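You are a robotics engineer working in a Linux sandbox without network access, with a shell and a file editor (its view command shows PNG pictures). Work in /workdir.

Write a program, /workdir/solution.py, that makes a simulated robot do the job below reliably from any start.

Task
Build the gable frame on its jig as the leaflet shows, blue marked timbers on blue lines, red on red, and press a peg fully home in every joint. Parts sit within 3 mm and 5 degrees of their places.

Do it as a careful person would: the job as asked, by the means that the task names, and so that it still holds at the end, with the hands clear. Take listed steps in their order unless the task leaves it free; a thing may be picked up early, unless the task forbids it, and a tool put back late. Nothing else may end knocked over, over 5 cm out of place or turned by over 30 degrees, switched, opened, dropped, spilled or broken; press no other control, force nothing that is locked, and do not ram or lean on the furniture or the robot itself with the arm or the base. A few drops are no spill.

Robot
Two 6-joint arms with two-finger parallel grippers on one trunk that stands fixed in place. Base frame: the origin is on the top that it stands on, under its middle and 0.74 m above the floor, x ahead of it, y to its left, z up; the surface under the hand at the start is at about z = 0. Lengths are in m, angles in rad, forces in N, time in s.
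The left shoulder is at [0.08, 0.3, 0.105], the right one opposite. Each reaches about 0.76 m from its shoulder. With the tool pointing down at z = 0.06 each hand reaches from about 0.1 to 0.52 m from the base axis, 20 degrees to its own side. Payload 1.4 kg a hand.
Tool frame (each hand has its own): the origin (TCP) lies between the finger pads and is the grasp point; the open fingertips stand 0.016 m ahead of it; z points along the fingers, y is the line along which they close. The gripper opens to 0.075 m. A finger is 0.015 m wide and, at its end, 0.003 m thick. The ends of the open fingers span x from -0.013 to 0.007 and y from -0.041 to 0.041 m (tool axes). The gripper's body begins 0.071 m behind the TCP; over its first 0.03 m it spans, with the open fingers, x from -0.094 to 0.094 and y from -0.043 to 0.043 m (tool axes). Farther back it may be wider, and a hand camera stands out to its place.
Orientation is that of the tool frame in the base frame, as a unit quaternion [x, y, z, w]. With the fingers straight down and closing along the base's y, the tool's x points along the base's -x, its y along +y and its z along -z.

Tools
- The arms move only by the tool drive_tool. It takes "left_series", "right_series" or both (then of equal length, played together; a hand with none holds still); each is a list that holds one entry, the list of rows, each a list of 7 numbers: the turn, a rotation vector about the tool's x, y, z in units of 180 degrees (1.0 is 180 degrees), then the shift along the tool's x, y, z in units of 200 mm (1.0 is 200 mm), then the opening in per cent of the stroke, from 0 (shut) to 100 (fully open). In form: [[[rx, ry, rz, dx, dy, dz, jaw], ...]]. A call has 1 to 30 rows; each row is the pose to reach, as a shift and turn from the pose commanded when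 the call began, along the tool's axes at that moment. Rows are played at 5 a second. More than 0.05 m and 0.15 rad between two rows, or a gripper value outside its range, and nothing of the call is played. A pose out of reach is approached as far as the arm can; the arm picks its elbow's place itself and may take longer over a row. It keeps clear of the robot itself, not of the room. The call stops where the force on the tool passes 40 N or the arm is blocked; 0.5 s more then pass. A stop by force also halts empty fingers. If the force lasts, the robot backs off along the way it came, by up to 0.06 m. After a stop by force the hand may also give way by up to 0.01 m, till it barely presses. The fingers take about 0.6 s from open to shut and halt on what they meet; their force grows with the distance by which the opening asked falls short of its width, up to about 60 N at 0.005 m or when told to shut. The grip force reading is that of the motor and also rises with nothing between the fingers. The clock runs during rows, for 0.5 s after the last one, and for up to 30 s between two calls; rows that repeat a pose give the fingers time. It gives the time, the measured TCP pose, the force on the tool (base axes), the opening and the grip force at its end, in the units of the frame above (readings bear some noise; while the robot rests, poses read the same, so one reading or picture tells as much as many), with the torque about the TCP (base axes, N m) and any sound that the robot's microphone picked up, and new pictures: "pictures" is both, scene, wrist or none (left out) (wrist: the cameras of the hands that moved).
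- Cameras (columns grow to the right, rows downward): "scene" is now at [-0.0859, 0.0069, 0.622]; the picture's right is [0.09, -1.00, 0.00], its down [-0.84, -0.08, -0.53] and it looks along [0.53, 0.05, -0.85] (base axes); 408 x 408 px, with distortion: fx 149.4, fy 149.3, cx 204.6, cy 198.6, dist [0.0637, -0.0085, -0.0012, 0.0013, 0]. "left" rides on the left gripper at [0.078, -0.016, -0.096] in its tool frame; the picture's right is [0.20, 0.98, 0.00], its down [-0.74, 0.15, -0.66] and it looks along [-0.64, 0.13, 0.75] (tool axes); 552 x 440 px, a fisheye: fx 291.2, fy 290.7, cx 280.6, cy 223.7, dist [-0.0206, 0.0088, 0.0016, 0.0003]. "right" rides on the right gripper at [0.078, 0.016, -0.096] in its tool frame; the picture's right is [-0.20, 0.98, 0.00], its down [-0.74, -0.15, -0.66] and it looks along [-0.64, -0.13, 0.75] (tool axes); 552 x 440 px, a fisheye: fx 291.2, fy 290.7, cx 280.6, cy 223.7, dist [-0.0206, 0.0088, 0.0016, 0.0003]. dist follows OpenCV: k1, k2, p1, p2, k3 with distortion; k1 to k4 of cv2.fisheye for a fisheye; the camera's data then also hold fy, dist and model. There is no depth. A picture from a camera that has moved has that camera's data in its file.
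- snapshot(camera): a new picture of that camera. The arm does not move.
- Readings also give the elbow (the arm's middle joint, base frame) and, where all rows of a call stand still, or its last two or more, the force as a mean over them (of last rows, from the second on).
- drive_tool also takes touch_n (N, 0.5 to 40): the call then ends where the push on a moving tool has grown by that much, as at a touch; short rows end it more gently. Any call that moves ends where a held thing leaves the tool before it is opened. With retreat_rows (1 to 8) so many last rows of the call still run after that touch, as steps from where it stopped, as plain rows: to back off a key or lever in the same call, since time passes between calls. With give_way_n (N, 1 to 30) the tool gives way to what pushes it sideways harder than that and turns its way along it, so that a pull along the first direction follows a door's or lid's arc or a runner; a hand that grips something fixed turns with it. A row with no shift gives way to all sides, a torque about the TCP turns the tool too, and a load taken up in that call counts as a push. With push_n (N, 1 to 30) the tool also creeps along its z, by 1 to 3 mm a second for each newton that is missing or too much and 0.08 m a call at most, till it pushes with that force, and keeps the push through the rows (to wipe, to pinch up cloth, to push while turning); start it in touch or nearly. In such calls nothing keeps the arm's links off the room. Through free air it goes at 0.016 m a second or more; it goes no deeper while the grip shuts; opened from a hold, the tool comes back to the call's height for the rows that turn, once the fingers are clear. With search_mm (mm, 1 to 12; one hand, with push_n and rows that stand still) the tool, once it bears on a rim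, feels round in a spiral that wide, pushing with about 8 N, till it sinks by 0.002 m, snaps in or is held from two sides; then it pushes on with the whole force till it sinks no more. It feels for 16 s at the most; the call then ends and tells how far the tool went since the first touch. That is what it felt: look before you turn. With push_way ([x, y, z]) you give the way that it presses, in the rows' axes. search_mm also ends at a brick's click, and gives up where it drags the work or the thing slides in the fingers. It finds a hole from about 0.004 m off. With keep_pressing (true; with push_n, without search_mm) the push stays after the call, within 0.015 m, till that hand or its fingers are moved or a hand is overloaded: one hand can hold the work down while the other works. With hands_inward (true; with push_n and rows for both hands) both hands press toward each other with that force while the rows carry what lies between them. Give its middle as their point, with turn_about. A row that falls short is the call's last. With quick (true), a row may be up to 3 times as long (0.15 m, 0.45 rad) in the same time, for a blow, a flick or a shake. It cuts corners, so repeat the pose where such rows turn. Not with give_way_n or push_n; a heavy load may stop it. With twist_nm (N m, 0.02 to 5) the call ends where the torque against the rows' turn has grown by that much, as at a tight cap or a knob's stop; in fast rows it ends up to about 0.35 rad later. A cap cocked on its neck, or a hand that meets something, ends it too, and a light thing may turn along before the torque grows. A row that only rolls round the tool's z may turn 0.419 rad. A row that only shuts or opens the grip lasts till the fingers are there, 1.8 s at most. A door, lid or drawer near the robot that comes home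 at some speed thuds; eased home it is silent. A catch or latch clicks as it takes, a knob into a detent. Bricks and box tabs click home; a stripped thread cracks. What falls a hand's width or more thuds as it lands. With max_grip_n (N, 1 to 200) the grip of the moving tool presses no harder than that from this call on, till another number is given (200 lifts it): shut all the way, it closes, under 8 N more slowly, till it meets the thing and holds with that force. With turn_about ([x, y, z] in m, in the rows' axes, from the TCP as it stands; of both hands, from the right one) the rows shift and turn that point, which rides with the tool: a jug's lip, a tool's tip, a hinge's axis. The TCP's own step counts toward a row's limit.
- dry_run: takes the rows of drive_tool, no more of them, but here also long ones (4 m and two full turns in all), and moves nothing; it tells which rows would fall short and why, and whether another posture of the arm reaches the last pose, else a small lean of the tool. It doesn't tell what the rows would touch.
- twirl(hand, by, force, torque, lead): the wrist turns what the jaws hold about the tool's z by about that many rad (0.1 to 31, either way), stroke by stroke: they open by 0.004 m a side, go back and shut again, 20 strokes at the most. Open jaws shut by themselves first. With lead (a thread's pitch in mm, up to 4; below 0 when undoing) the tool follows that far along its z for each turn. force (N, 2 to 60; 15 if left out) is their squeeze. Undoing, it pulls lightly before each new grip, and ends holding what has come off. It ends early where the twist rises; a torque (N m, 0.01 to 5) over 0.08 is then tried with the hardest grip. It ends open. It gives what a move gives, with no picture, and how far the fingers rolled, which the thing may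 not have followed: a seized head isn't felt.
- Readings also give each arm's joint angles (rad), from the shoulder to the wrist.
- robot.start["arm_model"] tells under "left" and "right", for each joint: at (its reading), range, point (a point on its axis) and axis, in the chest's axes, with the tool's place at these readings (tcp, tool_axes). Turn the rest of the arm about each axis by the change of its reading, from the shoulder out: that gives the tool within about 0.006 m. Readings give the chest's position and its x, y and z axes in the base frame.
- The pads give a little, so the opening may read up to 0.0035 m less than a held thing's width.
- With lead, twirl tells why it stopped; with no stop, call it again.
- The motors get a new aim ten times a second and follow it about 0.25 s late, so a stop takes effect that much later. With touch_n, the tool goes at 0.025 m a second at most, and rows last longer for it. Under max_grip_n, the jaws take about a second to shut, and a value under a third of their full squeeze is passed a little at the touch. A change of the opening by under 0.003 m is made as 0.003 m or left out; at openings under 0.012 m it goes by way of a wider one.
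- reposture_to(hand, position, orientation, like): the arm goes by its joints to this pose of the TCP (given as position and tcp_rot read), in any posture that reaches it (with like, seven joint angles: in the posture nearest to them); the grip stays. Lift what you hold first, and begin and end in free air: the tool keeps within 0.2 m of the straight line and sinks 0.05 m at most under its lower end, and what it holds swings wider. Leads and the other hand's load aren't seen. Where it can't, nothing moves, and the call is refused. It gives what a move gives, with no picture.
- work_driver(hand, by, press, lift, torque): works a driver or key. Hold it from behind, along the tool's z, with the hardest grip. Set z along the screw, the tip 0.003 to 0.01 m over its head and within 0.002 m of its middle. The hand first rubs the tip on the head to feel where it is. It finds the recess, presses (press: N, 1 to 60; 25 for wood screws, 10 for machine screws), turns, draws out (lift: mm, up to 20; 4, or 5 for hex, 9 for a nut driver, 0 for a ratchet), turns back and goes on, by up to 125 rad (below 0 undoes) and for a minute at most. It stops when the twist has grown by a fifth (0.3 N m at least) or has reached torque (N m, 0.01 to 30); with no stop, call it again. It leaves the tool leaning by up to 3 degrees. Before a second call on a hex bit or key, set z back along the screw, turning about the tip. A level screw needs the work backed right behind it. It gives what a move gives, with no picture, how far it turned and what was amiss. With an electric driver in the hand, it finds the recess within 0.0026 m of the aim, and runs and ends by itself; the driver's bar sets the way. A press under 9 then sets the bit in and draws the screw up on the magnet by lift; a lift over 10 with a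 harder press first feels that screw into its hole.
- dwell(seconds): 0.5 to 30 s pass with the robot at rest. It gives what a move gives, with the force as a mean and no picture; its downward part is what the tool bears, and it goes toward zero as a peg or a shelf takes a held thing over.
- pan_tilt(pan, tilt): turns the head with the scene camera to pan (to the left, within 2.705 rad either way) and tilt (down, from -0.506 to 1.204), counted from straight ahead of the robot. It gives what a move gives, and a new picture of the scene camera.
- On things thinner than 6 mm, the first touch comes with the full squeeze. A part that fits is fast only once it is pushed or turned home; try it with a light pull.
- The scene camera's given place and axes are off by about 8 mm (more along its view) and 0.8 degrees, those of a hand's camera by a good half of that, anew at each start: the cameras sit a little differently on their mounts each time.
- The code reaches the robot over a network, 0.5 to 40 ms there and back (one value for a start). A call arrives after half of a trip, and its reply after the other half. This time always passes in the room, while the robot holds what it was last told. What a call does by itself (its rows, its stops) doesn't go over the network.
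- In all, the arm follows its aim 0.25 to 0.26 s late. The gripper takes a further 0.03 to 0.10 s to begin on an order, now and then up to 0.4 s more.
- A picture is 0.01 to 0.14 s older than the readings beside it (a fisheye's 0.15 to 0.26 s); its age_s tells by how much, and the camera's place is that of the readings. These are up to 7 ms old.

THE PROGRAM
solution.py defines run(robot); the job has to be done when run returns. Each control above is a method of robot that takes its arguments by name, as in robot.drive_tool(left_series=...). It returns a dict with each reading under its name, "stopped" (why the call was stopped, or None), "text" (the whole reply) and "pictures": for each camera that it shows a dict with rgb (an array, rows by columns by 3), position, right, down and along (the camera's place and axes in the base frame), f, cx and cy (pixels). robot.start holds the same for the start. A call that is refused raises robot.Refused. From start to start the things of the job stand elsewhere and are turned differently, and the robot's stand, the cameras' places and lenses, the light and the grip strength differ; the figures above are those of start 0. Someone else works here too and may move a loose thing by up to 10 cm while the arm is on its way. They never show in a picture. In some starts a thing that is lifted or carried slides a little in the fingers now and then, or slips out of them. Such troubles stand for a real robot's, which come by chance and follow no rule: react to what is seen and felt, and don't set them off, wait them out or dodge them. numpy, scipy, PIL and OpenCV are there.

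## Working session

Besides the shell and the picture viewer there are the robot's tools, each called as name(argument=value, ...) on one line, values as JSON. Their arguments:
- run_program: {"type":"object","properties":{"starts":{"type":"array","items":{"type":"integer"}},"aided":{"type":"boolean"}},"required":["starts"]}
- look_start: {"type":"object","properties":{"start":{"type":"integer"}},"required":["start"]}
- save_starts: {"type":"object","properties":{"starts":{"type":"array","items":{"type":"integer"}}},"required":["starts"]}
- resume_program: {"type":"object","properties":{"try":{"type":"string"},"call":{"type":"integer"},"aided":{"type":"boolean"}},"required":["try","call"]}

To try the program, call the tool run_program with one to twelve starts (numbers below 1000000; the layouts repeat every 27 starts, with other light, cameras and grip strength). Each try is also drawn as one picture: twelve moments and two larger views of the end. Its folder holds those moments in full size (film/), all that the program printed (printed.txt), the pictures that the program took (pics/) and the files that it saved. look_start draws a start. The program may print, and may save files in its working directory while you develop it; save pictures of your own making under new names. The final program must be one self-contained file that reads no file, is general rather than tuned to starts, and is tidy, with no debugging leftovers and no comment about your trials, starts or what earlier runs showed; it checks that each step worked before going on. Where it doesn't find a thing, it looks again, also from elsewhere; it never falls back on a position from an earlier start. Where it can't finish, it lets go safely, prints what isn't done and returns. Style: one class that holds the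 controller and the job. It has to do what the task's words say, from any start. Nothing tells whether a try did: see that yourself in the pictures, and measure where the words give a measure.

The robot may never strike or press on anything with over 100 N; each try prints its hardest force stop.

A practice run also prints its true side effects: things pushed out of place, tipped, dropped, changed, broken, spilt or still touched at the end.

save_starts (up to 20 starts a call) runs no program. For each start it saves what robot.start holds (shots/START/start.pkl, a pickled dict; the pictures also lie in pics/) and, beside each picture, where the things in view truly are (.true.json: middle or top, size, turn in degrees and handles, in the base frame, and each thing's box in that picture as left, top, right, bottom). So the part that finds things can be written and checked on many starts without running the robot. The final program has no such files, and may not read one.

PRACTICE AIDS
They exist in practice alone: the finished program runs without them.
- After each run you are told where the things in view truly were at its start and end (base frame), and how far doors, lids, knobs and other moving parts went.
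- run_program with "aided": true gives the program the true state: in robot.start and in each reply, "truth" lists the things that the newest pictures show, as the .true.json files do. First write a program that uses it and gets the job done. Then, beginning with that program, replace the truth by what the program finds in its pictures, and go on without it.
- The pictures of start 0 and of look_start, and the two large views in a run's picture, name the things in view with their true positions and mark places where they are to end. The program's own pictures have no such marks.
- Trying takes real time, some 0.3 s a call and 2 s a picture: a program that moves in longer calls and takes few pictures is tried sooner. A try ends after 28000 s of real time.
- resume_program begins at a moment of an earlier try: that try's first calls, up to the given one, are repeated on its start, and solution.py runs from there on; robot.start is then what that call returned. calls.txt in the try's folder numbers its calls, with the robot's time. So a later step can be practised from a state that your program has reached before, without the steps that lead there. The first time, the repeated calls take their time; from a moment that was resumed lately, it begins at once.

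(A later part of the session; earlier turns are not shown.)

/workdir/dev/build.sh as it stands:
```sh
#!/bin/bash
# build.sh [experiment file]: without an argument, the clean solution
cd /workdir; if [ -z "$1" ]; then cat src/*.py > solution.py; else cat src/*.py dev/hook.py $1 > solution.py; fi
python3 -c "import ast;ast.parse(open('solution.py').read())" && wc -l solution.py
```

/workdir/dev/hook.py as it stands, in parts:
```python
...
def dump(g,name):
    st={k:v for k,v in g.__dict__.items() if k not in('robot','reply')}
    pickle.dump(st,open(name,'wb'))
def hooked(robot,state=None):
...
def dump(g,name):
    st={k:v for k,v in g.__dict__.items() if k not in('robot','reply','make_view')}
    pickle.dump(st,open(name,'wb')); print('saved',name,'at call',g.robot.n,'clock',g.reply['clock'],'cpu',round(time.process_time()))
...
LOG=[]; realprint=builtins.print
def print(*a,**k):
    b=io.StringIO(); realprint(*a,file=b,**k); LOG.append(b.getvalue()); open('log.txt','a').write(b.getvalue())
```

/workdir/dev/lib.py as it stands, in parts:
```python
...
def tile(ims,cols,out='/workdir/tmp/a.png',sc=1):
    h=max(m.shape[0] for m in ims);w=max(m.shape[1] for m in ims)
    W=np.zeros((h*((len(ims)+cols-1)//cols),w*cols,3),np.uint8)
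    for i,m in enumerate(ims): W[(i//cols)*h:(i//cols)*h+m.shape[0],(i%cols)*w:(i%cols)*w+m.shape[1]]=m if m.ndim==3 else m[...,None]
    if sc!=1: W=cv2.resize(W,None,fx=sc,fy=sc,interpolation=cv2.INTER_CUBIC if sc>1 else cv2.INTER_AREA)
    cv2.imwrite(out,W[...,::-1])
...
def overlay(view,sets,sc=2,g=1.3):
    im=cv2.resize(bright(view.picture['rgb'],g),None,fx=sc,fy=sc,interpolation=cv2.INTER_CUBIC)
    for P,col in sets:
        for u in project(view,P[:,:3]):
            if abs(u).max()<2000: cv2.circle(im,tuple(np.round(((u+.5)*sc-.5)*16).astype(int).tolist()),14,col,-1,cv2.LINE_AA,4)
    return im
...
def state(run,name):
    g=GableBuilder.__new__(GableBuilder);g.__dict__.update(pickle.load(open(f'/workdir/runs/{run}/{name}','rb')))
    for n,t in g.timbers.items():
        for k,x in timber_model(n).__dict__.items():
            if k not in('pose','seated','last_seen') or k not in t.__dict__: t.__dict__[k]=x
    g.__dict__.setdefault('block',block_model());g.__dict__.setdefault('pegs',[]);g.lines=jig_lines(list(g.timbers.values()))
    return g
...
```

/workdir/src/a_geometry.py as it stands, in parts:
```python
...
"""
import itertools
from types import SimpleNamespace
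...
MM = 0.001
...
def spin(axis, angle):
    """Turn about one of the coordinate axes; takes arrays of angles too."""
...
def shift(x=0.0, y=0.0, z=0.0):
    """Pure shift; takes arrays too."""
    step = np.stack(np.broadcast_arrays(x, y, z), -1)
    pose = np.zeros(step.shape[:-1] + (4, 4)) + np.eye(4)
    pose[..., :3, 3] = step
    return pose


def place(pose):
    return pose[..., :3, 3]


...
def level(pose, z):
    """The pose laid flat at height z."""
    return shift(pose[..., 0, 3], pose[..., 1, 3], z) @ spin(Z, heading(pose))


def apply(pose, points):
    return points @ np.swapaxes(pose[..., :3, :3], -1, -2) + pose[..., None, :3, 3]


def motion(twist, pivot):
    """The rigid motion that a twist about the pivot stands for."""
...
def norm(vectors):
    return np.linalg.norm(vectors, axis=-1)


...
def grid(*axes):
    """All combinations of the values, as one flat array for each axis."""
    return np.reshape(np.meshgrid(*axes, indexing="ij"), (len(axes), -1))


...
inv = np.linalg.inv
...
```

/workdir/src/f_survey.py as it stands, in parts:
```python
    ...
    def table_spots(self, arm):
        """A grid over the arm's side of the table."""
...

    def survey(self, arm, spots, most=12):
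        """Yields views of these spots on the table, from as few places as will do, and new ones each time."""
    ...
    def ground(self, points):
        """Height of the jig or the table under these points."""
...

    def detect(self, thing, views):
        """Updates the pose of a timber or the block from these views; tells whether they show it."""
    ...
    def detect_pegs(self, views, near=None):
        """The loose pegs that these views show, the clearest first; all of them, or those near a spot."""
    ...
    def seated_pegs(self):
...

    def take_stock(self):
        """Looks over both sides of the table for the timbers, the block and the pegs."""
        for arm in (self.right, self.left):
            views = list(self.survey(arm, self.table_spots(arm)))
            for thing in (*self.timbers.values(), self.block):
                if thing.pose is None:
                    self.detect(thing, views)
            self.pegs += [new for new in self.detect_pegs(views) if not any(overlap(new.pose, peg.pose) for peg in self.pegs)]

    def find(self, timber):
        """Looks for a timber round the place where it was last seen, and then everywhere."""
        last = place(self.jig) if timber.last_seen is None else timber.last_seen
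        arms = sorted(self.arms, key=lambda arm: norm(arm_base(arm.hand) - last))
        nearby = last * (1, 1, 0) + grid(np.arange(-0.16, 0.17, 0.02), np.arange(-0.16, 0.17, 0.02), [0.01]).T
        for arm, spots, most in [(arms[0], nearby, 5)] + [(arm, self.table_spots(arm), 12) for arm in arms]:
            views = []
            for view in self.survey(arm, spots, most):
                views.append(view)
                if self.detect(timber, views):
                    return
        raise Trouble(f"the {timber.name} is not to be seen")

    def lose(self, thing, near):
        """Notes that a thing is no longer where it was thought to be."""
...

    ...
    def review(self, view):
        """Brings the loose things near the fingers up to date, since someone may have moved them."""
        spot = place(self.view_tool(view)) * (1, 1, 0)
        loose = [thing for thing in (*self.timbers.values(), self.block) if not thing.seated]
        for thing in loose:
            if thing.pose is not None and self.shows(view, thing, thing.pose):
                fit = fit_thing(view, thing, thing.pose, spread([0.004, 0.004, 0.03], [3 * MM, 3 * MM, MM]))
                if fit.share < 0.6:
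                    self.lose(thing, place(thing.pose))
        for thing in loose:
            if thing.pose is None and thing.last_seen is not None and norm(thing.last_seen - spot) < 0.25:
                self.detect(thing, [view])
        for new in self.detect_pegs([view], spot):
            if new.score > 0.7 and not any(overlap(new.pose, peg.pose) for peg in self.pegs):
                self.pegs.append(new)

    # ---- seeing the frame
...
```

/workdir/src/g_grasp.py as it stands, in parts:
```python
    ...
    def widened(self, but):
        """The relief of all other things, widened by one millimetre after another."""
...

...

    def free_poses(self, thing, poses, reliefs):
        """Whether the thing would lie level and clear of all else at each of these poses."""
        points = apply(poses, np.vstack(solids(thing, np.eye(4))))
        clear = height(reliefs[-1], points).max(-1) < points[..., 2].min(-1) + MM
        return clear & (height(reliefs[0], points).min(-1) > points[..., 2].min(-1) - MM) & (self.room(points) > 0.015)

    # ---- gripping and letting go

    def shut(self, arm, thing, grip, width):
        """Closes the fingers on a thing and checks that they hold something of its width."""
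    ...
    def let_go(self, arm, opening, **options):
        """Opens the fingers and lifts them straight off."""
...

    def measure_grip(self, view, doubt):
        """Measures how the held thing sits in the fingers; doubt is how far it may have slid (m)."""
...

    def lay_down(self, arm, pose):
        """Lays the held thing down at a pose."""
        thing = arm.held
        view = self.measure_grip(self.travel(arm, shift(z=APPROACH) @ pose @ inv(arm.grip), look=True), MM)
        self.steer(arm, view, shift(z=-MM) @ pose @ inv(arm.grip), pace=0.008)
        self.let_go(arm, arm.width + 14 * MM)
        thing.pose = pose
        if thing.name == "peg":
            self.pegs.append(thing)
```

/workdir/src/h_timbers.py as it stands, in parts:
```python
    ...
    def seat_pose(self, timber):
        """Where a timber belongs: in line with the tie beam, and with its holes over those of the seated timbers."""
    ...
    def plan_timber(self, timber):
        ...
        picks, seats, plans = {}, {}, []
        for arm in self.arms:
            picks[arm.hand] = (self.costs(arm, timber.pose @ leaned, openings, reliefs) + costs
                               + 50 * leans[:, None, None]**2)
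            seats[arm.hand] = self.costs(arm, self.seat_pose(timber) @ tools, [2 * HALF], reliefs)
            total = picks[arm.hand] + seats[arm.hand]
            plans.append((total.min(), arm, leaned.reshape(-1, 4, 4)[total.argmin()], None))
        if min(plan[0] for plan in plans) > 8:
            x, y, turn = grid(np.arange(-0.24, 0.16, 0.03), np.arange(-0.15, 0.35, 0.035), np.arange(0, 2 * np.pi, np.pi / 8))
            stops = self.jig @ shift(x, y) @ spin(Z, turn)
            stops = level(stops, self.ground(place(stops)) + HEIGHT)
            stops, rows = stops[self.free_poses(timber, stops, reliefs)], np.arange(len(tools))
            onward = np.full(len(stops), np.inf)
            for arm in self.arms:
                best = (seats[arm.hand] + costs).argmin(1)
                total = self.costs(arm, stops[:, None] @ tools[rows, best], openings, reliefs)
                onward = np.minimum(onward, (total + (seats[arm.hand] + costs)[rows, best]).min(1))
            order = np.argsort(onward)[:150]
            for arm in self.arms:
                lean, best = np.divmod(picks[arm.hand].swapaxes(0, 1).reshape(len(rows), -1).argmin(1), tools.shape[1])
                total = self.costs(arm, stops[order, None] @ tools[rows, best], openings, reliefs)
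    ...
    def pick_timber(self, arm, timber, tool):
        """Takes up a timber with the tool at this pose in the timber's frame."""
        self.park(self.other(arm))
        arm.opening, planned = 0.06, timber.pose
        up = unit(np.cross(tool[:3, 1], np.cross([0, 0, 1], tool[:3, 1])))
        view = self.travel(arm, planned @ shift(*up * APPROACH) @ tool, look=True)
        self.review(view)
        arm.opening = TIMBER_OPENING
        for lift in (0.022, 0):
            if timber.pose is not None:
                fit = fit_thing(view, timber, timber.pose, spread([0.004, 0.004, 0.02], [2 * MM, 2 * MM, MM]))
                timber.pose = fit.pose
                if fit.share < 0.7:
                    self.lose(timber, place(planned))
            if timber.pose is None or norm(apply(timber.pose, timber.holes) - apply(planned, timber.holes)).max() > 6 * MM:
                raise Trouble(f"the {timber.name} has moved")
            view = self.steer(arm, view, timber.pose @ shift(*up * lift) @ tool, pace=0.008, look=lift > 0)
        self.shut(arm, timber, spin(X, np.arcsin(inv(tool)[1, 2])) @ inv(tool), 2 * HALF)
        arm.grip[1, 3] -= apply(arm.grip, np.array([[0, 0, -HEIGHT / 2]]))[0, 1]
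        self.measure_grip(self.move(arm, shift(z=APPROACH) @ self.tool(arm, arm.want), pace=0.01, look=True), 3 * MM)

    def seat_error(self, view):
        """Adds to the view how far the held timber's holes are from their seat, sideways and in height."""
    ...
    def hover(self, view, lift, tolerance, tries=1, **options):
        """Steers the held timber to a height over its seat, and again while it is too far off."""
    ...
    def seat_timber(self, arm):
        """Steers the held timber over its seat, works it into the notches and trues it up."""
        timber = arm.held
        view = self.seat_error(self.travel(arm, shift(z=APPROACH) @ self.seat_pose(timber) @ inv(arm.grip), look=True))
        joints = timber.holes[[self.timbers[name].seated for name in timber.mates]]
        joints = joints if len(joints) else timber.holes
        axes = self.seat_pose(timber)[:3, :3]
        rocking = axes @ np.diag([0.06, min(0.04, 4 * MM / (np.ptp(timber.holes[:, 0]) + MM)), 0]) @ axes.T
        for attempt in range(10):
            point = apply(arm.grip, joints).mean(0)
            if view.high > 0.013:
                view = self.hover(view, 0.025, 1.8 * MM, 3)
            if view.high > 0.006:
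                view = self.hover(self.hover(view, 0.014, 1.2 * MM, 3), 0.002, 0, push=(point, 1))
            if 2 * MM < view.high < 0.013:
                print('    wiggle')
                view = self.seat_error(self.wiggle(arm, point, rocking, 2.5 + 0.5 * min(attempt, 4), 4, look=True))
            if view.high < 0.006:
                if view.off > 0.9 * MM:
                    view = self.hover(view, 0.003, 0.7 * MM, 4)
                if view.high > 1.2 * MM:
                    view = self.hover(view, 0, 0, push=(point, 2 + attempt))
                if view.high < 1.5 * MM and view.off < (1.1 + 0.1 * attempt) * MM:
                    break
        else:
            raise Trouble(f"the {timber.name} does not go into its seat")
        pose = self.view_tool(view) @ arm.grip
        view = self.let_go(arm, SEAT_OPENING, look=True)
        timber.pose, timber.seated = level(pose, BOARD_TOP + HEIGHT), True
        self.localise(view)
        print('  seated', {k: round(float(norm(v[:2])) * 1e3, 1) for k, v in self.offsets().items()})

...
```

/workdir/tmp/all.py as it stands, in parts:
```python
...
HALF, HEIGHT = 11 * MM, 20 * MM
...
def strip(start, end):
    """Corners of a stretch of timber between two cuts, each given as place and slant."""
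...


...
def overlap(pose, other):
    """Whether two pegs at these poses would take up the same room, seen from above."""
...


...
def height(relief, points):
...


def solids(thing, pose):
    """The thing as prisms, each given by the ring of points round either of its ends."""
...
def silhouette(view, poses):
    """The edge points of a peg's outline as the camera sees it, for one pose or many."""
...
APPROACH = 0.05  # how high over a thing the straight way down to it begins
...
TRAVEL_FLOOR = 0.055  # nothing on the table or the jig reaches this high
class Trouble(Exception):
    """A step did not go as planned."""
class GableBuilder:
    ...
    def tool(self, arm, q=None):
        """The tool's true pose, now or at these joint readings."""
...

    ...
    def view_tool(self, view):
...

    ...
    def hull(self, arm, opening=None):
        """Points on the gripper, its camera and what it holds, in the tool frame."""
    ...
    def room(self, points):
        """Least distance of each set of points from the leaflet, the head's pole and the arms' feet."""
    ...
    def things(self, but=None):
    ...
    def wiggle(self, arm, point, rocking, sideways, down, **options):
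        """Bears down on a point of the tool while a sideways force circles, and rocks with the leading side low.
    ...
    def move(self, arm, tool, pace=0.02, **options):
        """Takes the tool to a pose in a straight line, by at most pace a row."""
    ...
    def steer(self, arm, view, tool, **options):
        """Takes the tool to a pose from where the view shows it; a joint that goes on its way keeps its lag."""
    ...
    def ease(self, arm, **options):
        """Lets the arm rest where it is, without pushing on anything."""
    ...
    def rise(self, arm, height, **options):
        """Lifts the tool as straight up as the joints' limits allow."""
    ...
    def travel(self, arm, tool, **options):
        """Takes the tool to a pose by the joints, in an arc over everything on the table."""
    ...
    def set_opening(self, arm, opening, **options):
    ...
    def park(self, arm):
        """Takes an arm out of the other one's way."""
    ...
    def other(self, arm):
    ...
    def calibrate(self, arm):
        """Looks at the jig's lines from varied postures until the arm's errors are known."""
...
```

View /workdir/tmp/a.png

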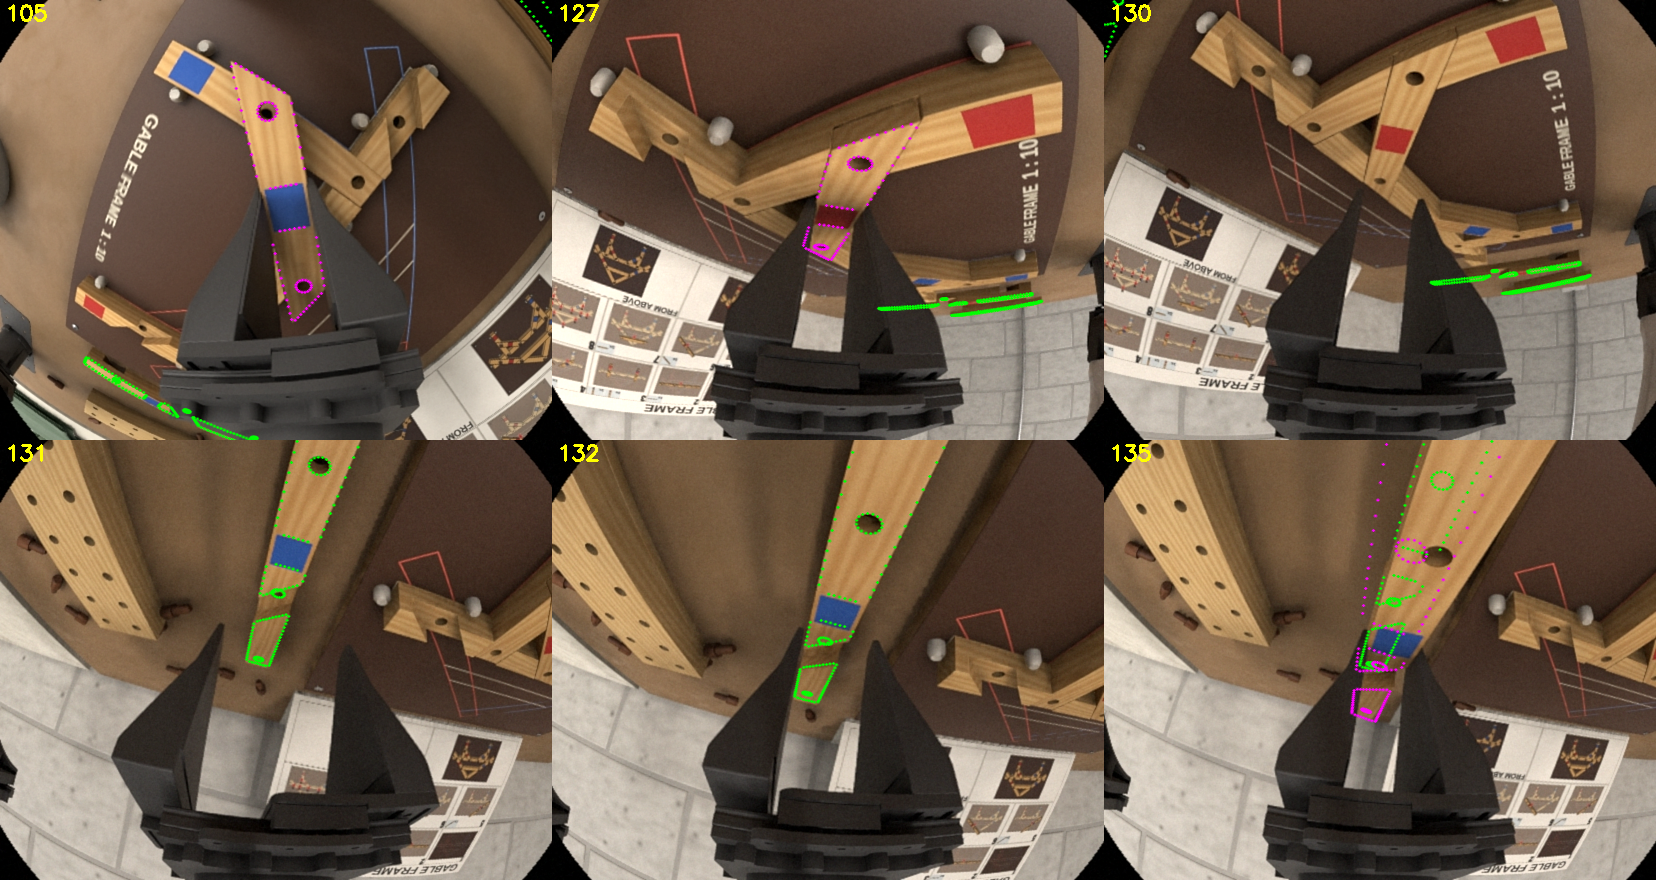

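```bash
cd /workdir
python3 - <<'E'
p='src/f_survey.py';s=open(p).read()
a=s.index("        for arm in (self.right, self.left):\n            views = list");b=s.index("    def find(")
s=s[:a]+'''        sides = [list(self.survey(arm, self.table_spots(arm))) for arm in (self.right, self.left)]
        for thing in sorted((*self.timbers.values(), self.block), key=lambda thing: -np.ptp(thing.outline[:, 0])):
            if not thing.seated:
                self.detect(thing, sides[0] + sides[1])
        self.pegs = self.seated_pegs()
        for views in sides:
            self.add_pegs(self.detect_pegs(views))

    def add_pegs(self, pegs):
        self.pegs += [new for new in pegs if not any(overlap(new.pose, peg.pose) for peg in self.pegs)]

'''+s[b:]
s=s.replace('''        for new in self.detect_pegs([view], spot):
            if new.score > 0.7 and not any(overlap(new.pose, peg.pose) for peg in self.pegs):
                self.pegs.append(new)
''','''        self.add_pegs([peg for peg in self.detect_pegs([view], spot) if peg.score > 0.7])
''')
open(p,'w').write(s)

p='src/g_grasp.py';s=open(p).read()
a=s.index("    def free_poses(");b=s.index("    # ---- gripping and letting go")
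s=s[:a]+'''    def free_spots(self, thing, reliefs, lying=np.eye(4)):
        """Poses within reach of both arms at which the thing would lie on level ground, clear of all else."""
        x, y, turn = grid(np.arange(-0.24, 0.16, 0.03), np.arange(-0.43, 0.35, 0.035), np.arange(0, 2 * np.pi, np.pi / 8))
        poses, body = self.jig @ shift(x, y) @ spin(Z, turn), np.vstack(solids(thing, lying))
        poses = level(poses, self.ground(place(poses)) - body[:, 2].min())
        points = apply(poses, body)
        clear = height(reliefs[-1], points).max(-1) < points[..., 2].min(-1) + MM
        borne = height(reliefs[0], points).min(-1) > points[..., 2].min(-1) - MM
        return poses[clear & borne & (self.room(points) > 0.015)] @ lying

'''+s[b:]
a=s.index("    def lay_down(")
s=s[:a]+'''    def lay_down(self, arm, pose):
        """Lays the held thing down at a pose."""
        thing = arm.held
        self.park(self.other(arm))
        view = self.travel(arm, shift(z=APPROACH) @ pose @ inv(arm.grip), look=True)
        with contextlib.suppress(Trouble):
            self.measure_grip(view, MM)
        self.steer(arm, view, shift(z=-MM) @ pose @ inv(arm.grip), pace=0.008)
        self.let_go(arm, arm.width + 12 * MM)
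        thing.pose = pose
        if thing.name == "peg":
            self.pegs.append(thing)

    def set_aside(self, arm):
        """Lays the held thing down at the nearest free spot that its grip allows."""
        thing, reliefs = arm.held, self.widened(arm.held)
        leans = spin(Y, np.pi / 2 + np.array([0, 0.5, 1.0])) if thing.name == "peg" else [np.eye(4)]
        for lying in leans:
            poses = self.free_spots(thing, reliefs, lying)
            costs = self.costs(arm, poses @ inv(arm.grip), [arm.width + 12 * MM], reliefs)
            if costs.min(initial=np.inf) < np.inf:
                return self.lay_down(arm, poses[(costs + 10 * norm(place(poses) - place(self.tool(arm)))).argmin()])
        self.move(arm, shift(z=TRAVEL_FLOOR - apply(self.tool(arm), self.hull(arm))[:, 2].min() - 0.018) @ self.tool(arm))
        self.let_go(arm, arm.width + 12 * MM)

    def recover(self):
        """Brings both hands back to being empty and clear of the table."""
        for arm in self.arms:
            self.set_opening(arm, arm.opening)
            if arm.held is not None and arm.width < 3 * MM:
                self.lose(arm.held, place(self.tool(arm)))
                arm.held = None
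            lacking = TRAVEL_FLOOR - apply(self.tool(arm), self.hull(arm))[:, 2].min()
            if lacking > 0:
                self.rise(arm, lacking)
        for arm in self.arms:
            if arm.held is not None:
                self.set_aside(arm)

    def persist(self, step, *arguments, tries=8):
        """Does a step of the job, and again after clearing up what went wrong."""
        for attempt in range(tries):
            try:
                if attempt:
                    self.recover()
                return step(*arguments)
            except (Trouble, self.robot.Refused) as trouble:
                print('TROUBLE', trouble, self.robot.n); dump(self, f'trouble{self.robot.n}.pkl')
                reason = trouble
        raise Trouble(reason)
'''
open(p,'w').write(s)
p='src/a_geometry.py';s=open(p).read()
s=s.replace("import itertools","import contextlib\nimport itertools")
open(p,'w').write(s)

p='src/h_timbers.py';s=open(p).read()
s=s.replace('''            x, y, turn = grid(np.arange(-0.24, 0.16, 0.03), np.arange(-0.15, 0.35, 0.035), np.arange(0, 2 * np.pi, np.pi / 8))
            stops = self.jig @ shift(x, y) @ spin(Z, turn)
            stops = level(stops, self.ground(place(stops)) + HEIGHT)
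            stops, rows = stops[self.free_poses(timber, stops, reliefs)], np.arange(len(tools))
''','''            stops, rows = self.free_spots(timber, reliefs), np.arange(len(tools))
''')
s=s.replace('''        self.shut(arm, timber, spin(X, np.arcsin(inv(tool)[1, 2])) @ inv(tool), 2 * HALF)
''','''        self.shut(arm, timber, inv(tool) @ motion([np.arctan(tool[2, 1] / tool[1, 1]), 0, 0, 0, 0, 0], [0, 0, -HEIGHT / 2]), 2 * HALF)
''')
a=s.index("        for attempt in range(10):");b=s.index("        pose = self.view_tool(view) @ arm.grip")
s=s[:a]+'''        for attempt in range(10):
            point = apply(arm.grip, joints).mean(0)
            if view.high > 0.013:
                view = self.hover(view, 0.025, 2 * MM, 3)
            if view.high > 0.006:
                view = self.hover(self.hover(view, 0.014, 1.4 * MM, 3), 0, 0, push=(point, 1))
            if MM < view.high < 0.006:
                view = self.hover(view, 0, 0, push=(point, 3 + attempt))
            if 2 * MM < view.high < 0.013:
                print('    wiggle')
                view = self.seat_error(self.wiggle(arm, point, rocking, 2.5 + 0.5 * min(attempt, 4), 4, look=True))
            if view.high < 2 * MM:
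                break
        else:
            raise Trouble(f"the {timber.name} does not go into its seat")
        if view.off > 0.7 * MM:
            self.ease(arm)
            view = self.hover(view, 1.5 * MM, 0.7 * MM, 6)
        if view.high > 3 * MM:
            view = self.hover(view, 0, 0)
'''+s[b:]
s=s.replace('''        joints = timber.holes[[''','''        if np.isinf(self.costs(arm, self.seat_pose(timber) @ inv(arm.grip)[None], [2 * HALF], self.widened(timber))[0]):
            raise Trouble(f"the {timber.name} has slid in the fingers")
        joints = timber.holes[[''')
open(p,'w').write(s)
E
cat > dev/x3.py <<'E'
def run(robot):
    g=hooked(robot)
    try:
        for arm in g.arms: g.calibrate(arm)
        g.take_stock(); print([t.name for t in g.things() if t.pose is None],[round(float(p.score),2) for p in g.pegs]); dump(g,'survey.pkl')
        for i,t in enumerate(g.timbers.values()):
            g.persist(g.fit_timber,t,tries=4)
            dump(g,f't{i}.pkl')
    except Trouble as e: pass
    realprint(''.join(l[:140].strip()+'\n' for l in LOG if 'TROUBLE' in l or '~' in l), [l for l in LOG if 'seated' in l][-1:])
E
dev/build.sh dev/x3.py; python3 - <<'E'
exec(open('/workdir/dev/lib.py').read())
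for s in (0,5):
    run=f'014_start{s}';g=state(run,'survey.pkl');V=views(run,g,'survey');t0=time.time()
    for t in g.things(): t.pose=None
    g.pegs=[]
    for thing in sorted((*g.timbers.values(), g.block), key=lambda thing: -np.ptp(thing.outline[:, 0])): g.detect(thing,V)
    print([(t.name,None if t.pose is None else (place(t.pose)[:2]*1e3).round().astype(int).tolist()) for t in g.things()],time.time()-t0)
E
```

```text
1568 solution.py
[('tie beam', [386, 345]), ('blue post', [220, 453]), ('red post', [391, -201]), ('blue brace', [397, -397]), ('red brace', [464, 467]), ('blue rafter', [431, -152]), ('red rafter', [357, 402]), ('collar beam', [273, 581]), ('peg block', [371, -304])] 17.034632921218872
[('tie beam', [372, 265]), ('blue post', [473, 525]), ('red post', [457, -286]), ('blue brace', [278, -289]), ('red brace', [585, 381]), ('blue rafter', [361, -237]), ('red rafter', [364, 323]), ('collar beam', [307, 431]), ('peg block', [365, -368])] 15.074475526809692
```

run_program(starts=[0,2,5,7,11,13])

```text
start 0: the program ran to its end; ended at 466 s after 169 calls; force stops 0; side effects: none; picture: runs/015_start0/film.png
truly, at the start (base frame, m): tie beam middle [0.402, 0.338, 0.01], turned 1.0 degrees; collar beam middle [0.293, 0.577, 0.01], turned -66.0 degrees; blue marked post middle [0.234, 0.447, 0.01], turned 0.0 degrees; blue marked brace middle [0.398, -0.404, 0.01], turned -6.0 degrees; blue marked rafter middle [0.437, -0.159, 0.01], turned 2.0 degrees; red marked post middle [0.397, -0.206, 0.01], turned -1.0 degrees; red marked brace middle [0.483, 0.461, 0.01], turned 1.0 degrees; red marked rafter middle [0.374, 0.398, 0.01], turned 1.0 degrees; oak peg middle [0.229, -0.351, 0.007], turned 133.0 degrees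; oak peg middle [0.182, 0.027, 0.007], turned 62.0 degrees; oak peg middle [0.345, -0.253, 0.007], turned 35.0 degrees; oak peg middle [0.417, -0.257, 0.007], turned -13.0 degrees; oak peg middle [0.207, -0.117, 0.011], turned 170.0 degrees; oak peg middle [0.628, -0.206, 0.007], turned -38.0 degrees; oak peg middle [0.285, -0.402, 0.007], turned 139.0 degrees; oak peg middle [0.512, -0.256, 0.007], turned -92.0 degrees
truly, at the end (base frame, m): tie beam middle [0.369, 0.079, 0.022], turned -90.0 degrees; collar beam middle [0.293, 0.577, 0.01], turned -66.0 degrees; blue marked post middle [0.307, 0.185, 0.022], turned 0.0 degrees; blue marked brace middle [0.336, 0.152, 0.022], turned -45.0 degrees; blue marked rafter middle [0.427, 0.139, 0.022], turned -90.0 degrees; red marked post middle [0.305, -0.025, 0.022], turned 0.0 degrees; red marked brace middle [0.335, 0.007, 0.022], turned 44.0 degrees; oak peg middle [0.229, -0.351, 0.007], turned 133.0 degrees; oak peg middle [0.182, 0.027, 0.007], turned 62.0 degrees; oak peg middle [0.345, -0.253, 0.007], turned 35.0 degrees; oak peg middle [0.417, -0.257, 0.007], turned -13.0 degrees; oak peg middle [0.207, -0.117, 0.011], turned 170.0 degrees; oak peg middle [0.628, -0.206, 0.007], turned -38.0 degrees; oak peg middle [0.285, -0.402, 0.007], turned 139.0 degrees; oak peg middle [0.512, -0.256, 0.007], turned -92.0 degrees; oak peg middle [0.22, -0.218, 0.007], turned -28.0 degrees
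TROUBLE the blue rafter is not to be seen in the fingers 144
TROUBLE the blue rafter is not to be seen in the fingers 157
TROUBLE the blue rafter has moved 165
TROUBLE the blue rafter has moved 169
 ['  seated {5: 2.2, 6: 0.5, 7: 1.3, 8: 1.9, 9: 0.3, 10: 0.7}\n']

start 2: the program ran to its end; ended at 445 s after 156 calls; force stops 0; side effects: none; picture: runs/015_start2/film.png
truly, at the start (base frame, m): tie beam middle [0.358, 0.317, 0.01], turned 1.0 degrees; collar beam middle [0.255, 0.578, 0.01], turned 79.0 degrees; blue marked post middle [0.123, 0.514, 0.01], turned 12.0 degrees; blue marked brace middle [0.235, -0.211, 0.01], turned 0.0 degrees; blue marked rafter middle [0.275, -0.17, 0.01], turned 0.0 degrees; red marked post middle [0.406, -0.214, 0.01], turned -4.0 degrees; red marked brace middle [0.476, 0.465, 0.01], turned 18.0 degrees; red marked rafter middle [0.239, 0.4, 0.01], turned -14.0 degrees; oak peg middle [0.456, -0.154, 0.007], turned 91.0 degrees; oak peg middle [-0.004, -0.198, 0.007], turned -41.0 degrees; oak peg middle [0.502, -0.373, 0.007], turned -125.0 degrees; oak peg middle [0.085, -0.066, 0.007], turned 155.0 degrees; oak peg middle [0.425, -0.373, 0.007], turned 2.0 degrees; oak peg middle [0.504, -0.267, 0.007], turned -10.0 degrees; oak peg middle [0.355, -0.392, 0.007], turned 163.0 degrees; oak peg middle [0.233, -0.402, 0.007], turned -68.0 degrees
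truly, at the end (base frame, m): tie beam middle [0.269, 0.081, 0.022], turned -90.0 degrees; collar beam middle [0.34, 0.081, 0.022], turned -90.0 degrees; blue marked post middle [0.206, 0.185, 0.022], turned 1.0 degrees; blue marked brace middle [0.236, 0.153, 0.022], turned -44.0 degrees; blue marked rafter middle [0.331, 0.168, 0.022], turned -45.0 degrees; red marked post middle [0.206, -0.024, 0.022], turned 0.0 degrees; red marked brace middle [0.236, 0.008, 0.022], turned 45.0 degrees; red marked rafter middle [0.331, -0.007, 0.022], turned 45.0 degrees; oak peg middle [0.456, -0.154, 0.007], turned 91.0 degrees; oak peg middle [-0.004, -0.198, 0.007], turned -41.0 degrees; oak peg middle [0.155, -0.387, 0.007], turned -5.0 degrees; oak peg middle [0.502, -0.373, 0.007], turned -125.0 degrees; oak peg middle [0.085, -0.066, 0.007], turned 155.0 degrees; oak peg middle [0.425, -0.373, 0.007], turned 2.0 degrees; oak peg middle [0.504, -0.267, 0.007], turned -10.0 degrees; oak peg middle [0.355, -0.392, 0.007], turned 163.0 degrees
 ['  seated {0: 0.5, 1: 0.4, 2: 0.7, 3: 0.1, 4: 0.6, 5: 0.4, 6: 1.8, 7: 0.8, 8: 0.3, 9: 0.3, 10: 0.6}\n']

start 5: the program ran to its end; ended at 619 s after 238 calls; force stops 0; side effects: none; picture: runs/015_start5/film.png
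truly, at the start (base frame, m): tie beam middle [0.366, 0.273, 0.01], turned -1.0 degrees; collar beam middle [0.296, 0.436, 0.01], turned -4.0 degrees; blue marked post middle [0.459, 0.533, 0.01], turned -26.0 degrees; blue marked brace middle [0.286, -0.284, 0.01], turned 1.0 degrees; blue marked rafter middle [0.369, -0.23, 0.01], turned -1.0 degrees; red marked post middle [0.465, -0.275, 0.01], turned 0.0 degrees; red marked brace middle [0.575, 0.394, 0.01], turned -13.0 degrees; red marked rafter middle [0.354, 0.33, 0.01], turned -4.0 degrees; oak peg middle [0.636, -0.271, 0.007], turned 82.0 degrees; oak peg middle [0.168, -0.408, 0.007], turned -118.0 degrees; oak peg middle [0.158, -0.304, 0.007], turned 76.0 degrees; oak peg middle [0.169, -0.21, 0.007], turned -67.0 degrees; oak peg middle [0.117, -0.051, 0.007], turned -73.0 degrees; oak peg middle [0.47, -0.444, 0.007], turned 47.0 degrees; oak peg middle [0.441, -0.187, 0.007], turned -168.0 degrees; oak peg middle [0.348, -0.483, 0.007], turned -123.0 degrees
truly, at the end (base frame, m): tie beam middle [0.368, 0.031, 0.022], turned -90.0 degrees; collar beam middle [0.44, 0.032, 0.022], turned -90.0 degrees; blue marked post middle [0.306, 0.135, 0.022], turned 1.0 degrees; blue marked brace middle [0.336, 0.102, 0.022], turned -45.0 degrees; blue marked rafter middle [0.431, 0.119, 0.022], turned -45.0 degrees; red marked post middle [0.307, -0.075, 0.022], turned 0.0 degrees; red marked brace middle [0.336, -0.043, 0.022], turned 46.0 degrees; red marked rafter middle [0.431, -0.057, 0.022], turned 45.0 degrees; oak peg middle [0.636, -0.271, 0.007], turned 82.0 degrees; oak peg middle [0.168, -0.408, 0.007], turned -118.0 degrees; oak peg middle [0.158, -0.304, 0.007], turned 76.0 degrees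; oak peg middle [0.169, -0.21, 0.007], turned -67.0 degrees; oak peg middle [0.117, -0.051, 0.007], turned -73.0 degrees; oak peg middle [0.47, -0.444, 0.007], turned 47.0 degrees; oak peg middle [0.441, -0.187, 0.007], turned -168.0 degrees; oak peg middle [0.348, -0.483, 0.007], turned -123.0 degrees
TROUBLE the blue rafter is not to be seen in the fingers 160
TROUBLE the right arm stopped short (out of reach) 196
TROUBLE the right arm stopped short (out of reach) 202
 ['  seated {0: 0.9, 1: 0.8, 2: 0.4, 3: 0.5, 4: 1.0, 5: 0.3, 6: 1.4, 7: 0.6, 8: 1.3, 9: 0.7, 10: 1.0}\n']

start 7: the program ran to its end; ended at 522 s after 192 calls; force stops 0; side effects: none; picture: runs/015_start7/film.png
truly, at the start (base frame, m): tie beam middle [0.388, 0.344, 0.01], turned -1.0 degrees; collar beam middle [0.289, 0.502, 0.01], turned -2.0 degrees; blue marked post middle [0.375, 0.584, 0.01], turned -18.0 degrees; blue marked brace middle [0.285, -0.225, 0.01], turned 0.0 degrees; blue marked rafter middle [0.308, -0.18, 0.01], turned -3.0 degrees; red marked post middle [0.578, -0.252, 0.01], turned 25.0 degrees; red marked brace middle [0.471, 0.442, 0.01], turned -1.0 degrees; red marked rafter middle [0.385, 0.388, 0.01], turned 1.0 degrees; oak peg middle [0.12, -0.141, 0.007], turned 103.0 degrees; oak peg middle [0.3, -0.264, 0.007], turned -19.0 degrees; oak peg middle [0.446, -0.404, 0.007], turned -148.0 degrees; oak peg middle [0.415, -0.132, 0.012], turned -70.0 degrees; oak peg middle [0.347, -0.135, 0.012], turned -99.0 degrees; oak peg middle [0.492, -0.143, 0.006], turned -99.0 degrees; oak peg middle [0.563, -0.146, 0.006], turned 126.0 degrees; oak peg middle [0.474, -0.214, 0.007], turned -54.0 degrees
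truly, at the end (base frame, m): tie beam middle [0.368, 0.08, 0.022], turned -90.0 degrees; collar beam middle [0.44, 0.08, 0.022], turned -90.0 degrees; blue marked post middle [0.306, 0.185, 0.022], turned 0.0 degrees; blue marked brace middle [0.336, 0.152, 0.022], turned -45.0 degrees; blue marked rafter middle [0.431, 0.168, 0.022], turned -45.0 degrees; red marked post middle [0.305, -0.025, 0.022], turned 0.0 degrees; red marked brace middle [0.335, 0.007, 0.022], turned 45.0 degrees; red marked rafter middle [0.431, -0.008, 0.022], turned 45.0 degrees; oak peg middle [0.12, -0.141, 0.007], turned 103.0 degrees; oak peg middle [0.3, -0.264, 0.007], turned -19.0 degrees; oak peg middle [0.446, -0.404, 0.007], turned -148.0 degrees; oak peg middle [0.168, -0.418, 0.007], turned -169.0 degrees; oak peg middle [0.415, -0.132, 0.012], turned -70.0 degrees; oak peg middle [0.347, -0.135, 0.012], turned -101.0 degrees; oak peg middle [0.492, -0.143, 0.006], turned -99.0 degrees; oak peg middle [0.563, -0.146, 0.006], turned 126.0 degrees
TROUBLE the blue rafter is not to be seen in the fingers 130
 ['  seated {0: 0.7, 1: 0.0, 2: 0.7, 3: 0.4, 4: 1.0, 5: 1.6, 6: 0.9, 7: 1.4, 8: 0.6, 9: 0.4, 10: 0.5}\n']

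start 11: the program ran to its end; ended at 259 s after 87 calls; force stops 0; side effects: none; picture: runs/015_start11/film.png
truly, at the start (base frame, m): tie beam middle [0.388, 0.264, 0.01], turned -1.0 degrees; collar beam middle [0.38, 0.504, 0.01], turned 150.0 degrees; blue marked post middle [0.192, 0.336, 0.01], turned 15.0 degrees; blue marked brace middle [0.293, -0.278, 0.01], turned 3.0 degrees; blue marked rafter middle [0.374, -0.232, 0.01], turned 2.0 degrees; red marked post middle [0.483, -0.281, 0.01], turned -5.0 degrees; red marked brace middle [0.556, 0.383, 0.01], turned -10.0 degrees; red marked rafter middle [0.458, 0.324, 0.01], turned -1.0 degrees; oak peg middle [0.168, -0.107, 0.007], turned 104.0 degrees; oak peg middle [0.17, -0.253, 0.007], turned 111.0 degrees; oak peg middle [0.207, -0.425, 0.007], turned -65.0 degrees; oak peg middle [0.669, -0.238, 0.007], turned -76.0 degrees; oak peg middle [0.269, -0.443, 0.007], turned 22.0 degrees; oak peg middle [0.622, -0.254, 0.007], turned 149.0 degrees; oak peg middle [0.165, -0.345, 0.007], turned 100.0 degrees; oak peg middle [0.551, -0.186, 0.007], turned -18.0 degrees
truly, at the end (base frame, m): tie beam middle [0.369, 0.03, 0.022], turned -90.0 degrees; collar beam middle [0.38, 0.504, 0.01], turned 150.0 degrees; blue marked post middle [0.192, 0.336, 0.01], turned 15.0 degrees; blue marked brace middle [0.293, -0.278, 0.01], turned 3.0 degrees; blue marked rafter middle [0.374, -0.232, 0.01], turned 2.0 degrees; red marked post middle [0.483, -0.281, 0.01], turned -5.0 degrees; red marked brace middle [0.556, 0.383, 0.01], turned -10.0 degrees; red marked rafter middle [0.458, 0.324, 0.01], turned -1.0 degrees; oak peg middle [0.168, -0.107, 0.007], turned 104.0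 degrees; oak peg middle [0.17, -0.253, 0.007], turned 111.0 degrees; oak peg middle [0.207, -0.425, 0.007], turned -65.0 degrees; oak peg middle [0.669, -0.238, 0.007], turned -76.0 degrees; oak peg middle [0.269, -0.443, 0.007], turned 22.0 degrees; oak peg middle [0.622, -0.254, 0.007], turned 149.0 degrees; oak peg middle [0.165, -0.345, 0.007], turned 100.0 degrees; oak peg middle [0.551, -0.186, 0.007], turned -18.0 degrees
TROUBLE the left arm stopped short (out of reach) 69
TROUBLE the left arm stopped short (out of reach) 75
TROUBLE the left arm stopped short (out of reach) 81
TROUBLE the left arm stopped short (out of reach) 87
 ['  seated {}\n']

start 13: the program ran to its end; ended at 630 s after 224 calls; force stops 0; side effects: none; picture: runs/015_start13/film.png
truly, at the start (base frame, m): tie beam middle [0.467, 0.337, 0.01], turned 2.0 degrees; collar beam middle [0.415, 0.569, 0.01], turned 179.0 degrees; blue marked post middle [0.271, 0.48, 0.01], turned -159.0 degrees; blue marked brace middle [0.285, -0.225, 0.01], turned 0.0 degrees; blue marked rafter middle [0.342, -0.183, 0.01], turned -1.0 degrees; red marked post middle [0.674, -0.213, 0.01], turned -163.0 degrees; red marked brace middle [0.595, 0.484, 0.01], turned 130.0 degrees; red marked rafter middle [0.346, 0.387, 0.01], turned -1.0 degrees; oak peg middle [0.562, -0.197, 0.007], turned -124.0 degrees; oak peg middle [0.484, -0.133, 0.012], turned -85.0 degrees; oak peg middle [0.553, -0.276, 0.007], turned -163.0 degrees; oak peg middle [0.23, -0.286, 0.007], turned -49.0 degrees; oak peg middle [0.548, -0.347, 0.007], turned -40.0 degrees; oak peg middle [0.335, -0.401, 0.007], turned 19.0 degrees; oak peg middle [0.361, -0.131, 0.006], turned -84.0 degrees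; oak peg middle [0.463, -0.422, 0.007], turned 24.0 degrees
truly, at the end (base frame, m): tie beam middle [0.369, 0.08, 0.022], turned -90.0 degrees; collar beam middle [0.441, 0.079, 0.022], turned -90.0 degrees; blue marked post middle [0.307, 0.185, 0.022], turned 0.0 degrees; blue marked brace middle [0.336, 0.153, 0.022], turned -45.0 degrees; blue marked rafter middle [0.431, 0.168, 0.022], turned -45.0 degrees; red marked post middle [0.307, -0.025, 0.022], turned 0.0 degrees; red marked brace middle [0.336, 0.008, 0.022], turned 45.0 degrees; red marked rafter middle [0.431, -0.008, 0.022], turned 45.0 degrees; oak peg middle [0.562, -0.197, 0.007], turned -124.0 degrees; oak peg middle [0.163, -0.326, 0.007], turned 7.0 degrees; oak peg middle [0.484, -0.133, 0.012], turned -85.0 degrees; oak peg middle [0.553, -0.276, 0.007], turned -163.0 degrees; oak peg middle [0.23, -0.286, 0.007], turned -49.0 degrees; oak peg middle [0.548, -0.347, 0.007], turned -40.0 degrees; oak peg middle [0.335, -0.401, 0.007], turned 19.0 degrees; oak peg middle [0.361, -0.131, 0.006], turned -84.0 degrees
TROUBLE the red post is not to be seen in the fingers 88
TROUBLE the red post has moved 98
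TROUBLE the blue rafter is not to be seen in the fingers 171
 ['  seated {0: 1.7, 1: 0.9, 2: 0.5, 3: 2.4, 4: 1.0, 5: 0.3, 6: 1.8, 7: 0.4, 8: 1.6, 9: 0.6, 10: 0.2}\n']
```

```bash
cd /workdir && grep -B3 -A1 TROUBLE runs/015_start11/log.txt | cut -c1-330 | head -8; grep -B4 -m1 "out of reach" runs/015_start5/log.txt | cut -c1-330;  grep -A30 "saved t4" runs/015_start0/log.txt | cut -c1-150; cat > tmp/t24.py <<'E'
exec(open('/workdir/dev/lib.py').read())
ims=[]
for spec in sys.argv[1:]:
    run,name,ns=spec.split(':');g=state(run,name+'.pkl')
    for n in map(int,ns.split(',')):
      for v in views(run,g,None,n,n):
        sets=[(apply(t.pose,t.edges[:,:3]),(0,255,0)) for t in g.timbers.values() if t.pose is not None and not t.seated]
        sets+=[(silhouette(v,p.pose),(0,255,255)) for p in g.pegs]
        if v.held in g.timbers: sets.append((apply(g.view_tool(v)@v.grip,g.timbers[v.held].edges[:,:3]),(255,0,255)))
        if v.held=='peg': sets.append((silhouette(v,g.view_tool(v)@v.grip),(255,0,255)))
        im=overlay(v,sets,1);cv2.putText(im,f'{run[9:]}:{v.n}',(5,20),0,.7,(255,255,0),2);ims.append(im)
tile(ims,3)
E
python3 tmp/t24.py 015_start0:trouble144:144 015_start0:trouble157:157 015_start0:trouble165:165 015_start7:trouble130:130 015_start13:trouble88:88 015_start13:trouble171:171
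```

```text
saved t0.pkl at call 67 clock 231.6 cpu 74
blue post left False [22.398  0.     1.717] [ 0.149  0.    -0.989] 67
   ! 69 drive_tool None ["left hand out of reach, approached as far as the arm can: row 3 (row 3: the arm would meet the robot's body; short by 0.004 m and 0.0 rad)"]
TROUBLE the left arm stopped short (out of reach) 69
saved trouble69.pkl at call 69 clock 237.7 cpu 75
blue post left False [22.398  0.     1.717] [ 0.149  0.    -0.989] 73
   ! 75 drive_tool None ["left hand out of reach, approached as far as the arm can: row 3 (row 3: the arm would meet the robot's body; short by 0.009 m and 0.0 rad)"]
TROUBLE the left arm stopped short (out of reach) 75
  seated {4: 1.0, 5: 0.4, 6: 0.8, 7: 0.5, 8: 0.6, 9: 0.3, 10: 1.0}
saved t5.pkl at call 183 clock 496.9 cpu 113
red rafter left True [-15.667   0.      1.   ] [ 0.  0. -1.] 183
red rafter right False [-20.35    0.      2.059] [ 0.296  0.    -0.955] 193
   ! 196 drive_tool None ['right hand out of reach, approached as far as the arm can: row 2 (row 2: the arm would meet the other arm; short by 0.003 m and 0.0 rad)']
saved t4.pkl at call 138 clock 398.8 cpu 95
blue rafter left False [-26.305   1.293   2.159] [ 0.682 -0.088 -0.726] 138
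TROUBLE the blue rafter is not to be seen in the fingers 144
saved trouble144.pkl at call 144 clock 414.1 cpu 97
blue rafter left False [-18.046   0.      1.717] [ 0.149  0.    -0.989] 151
TROUBLE the blue rafter is not to be seen in the fingers 157
saved trouble157.pkl at call 157 clock 442.1 cpu 101
blue rafter left False [-18.046   0.      1.717] [ 0.149  0.    -0.989] 164
TROUBLE the blue rafter has moved 165
saved trouble165.pkl at call 165 clock 457.9 cpu 103
blue rafter left False [-18.046   0.      1.717] [ 0.149  0.    -0.989] 168
TROUBLE the blue rafter has moved 169
saved trouble169.pkl at call 169 clock 466.4 cpu 105
```

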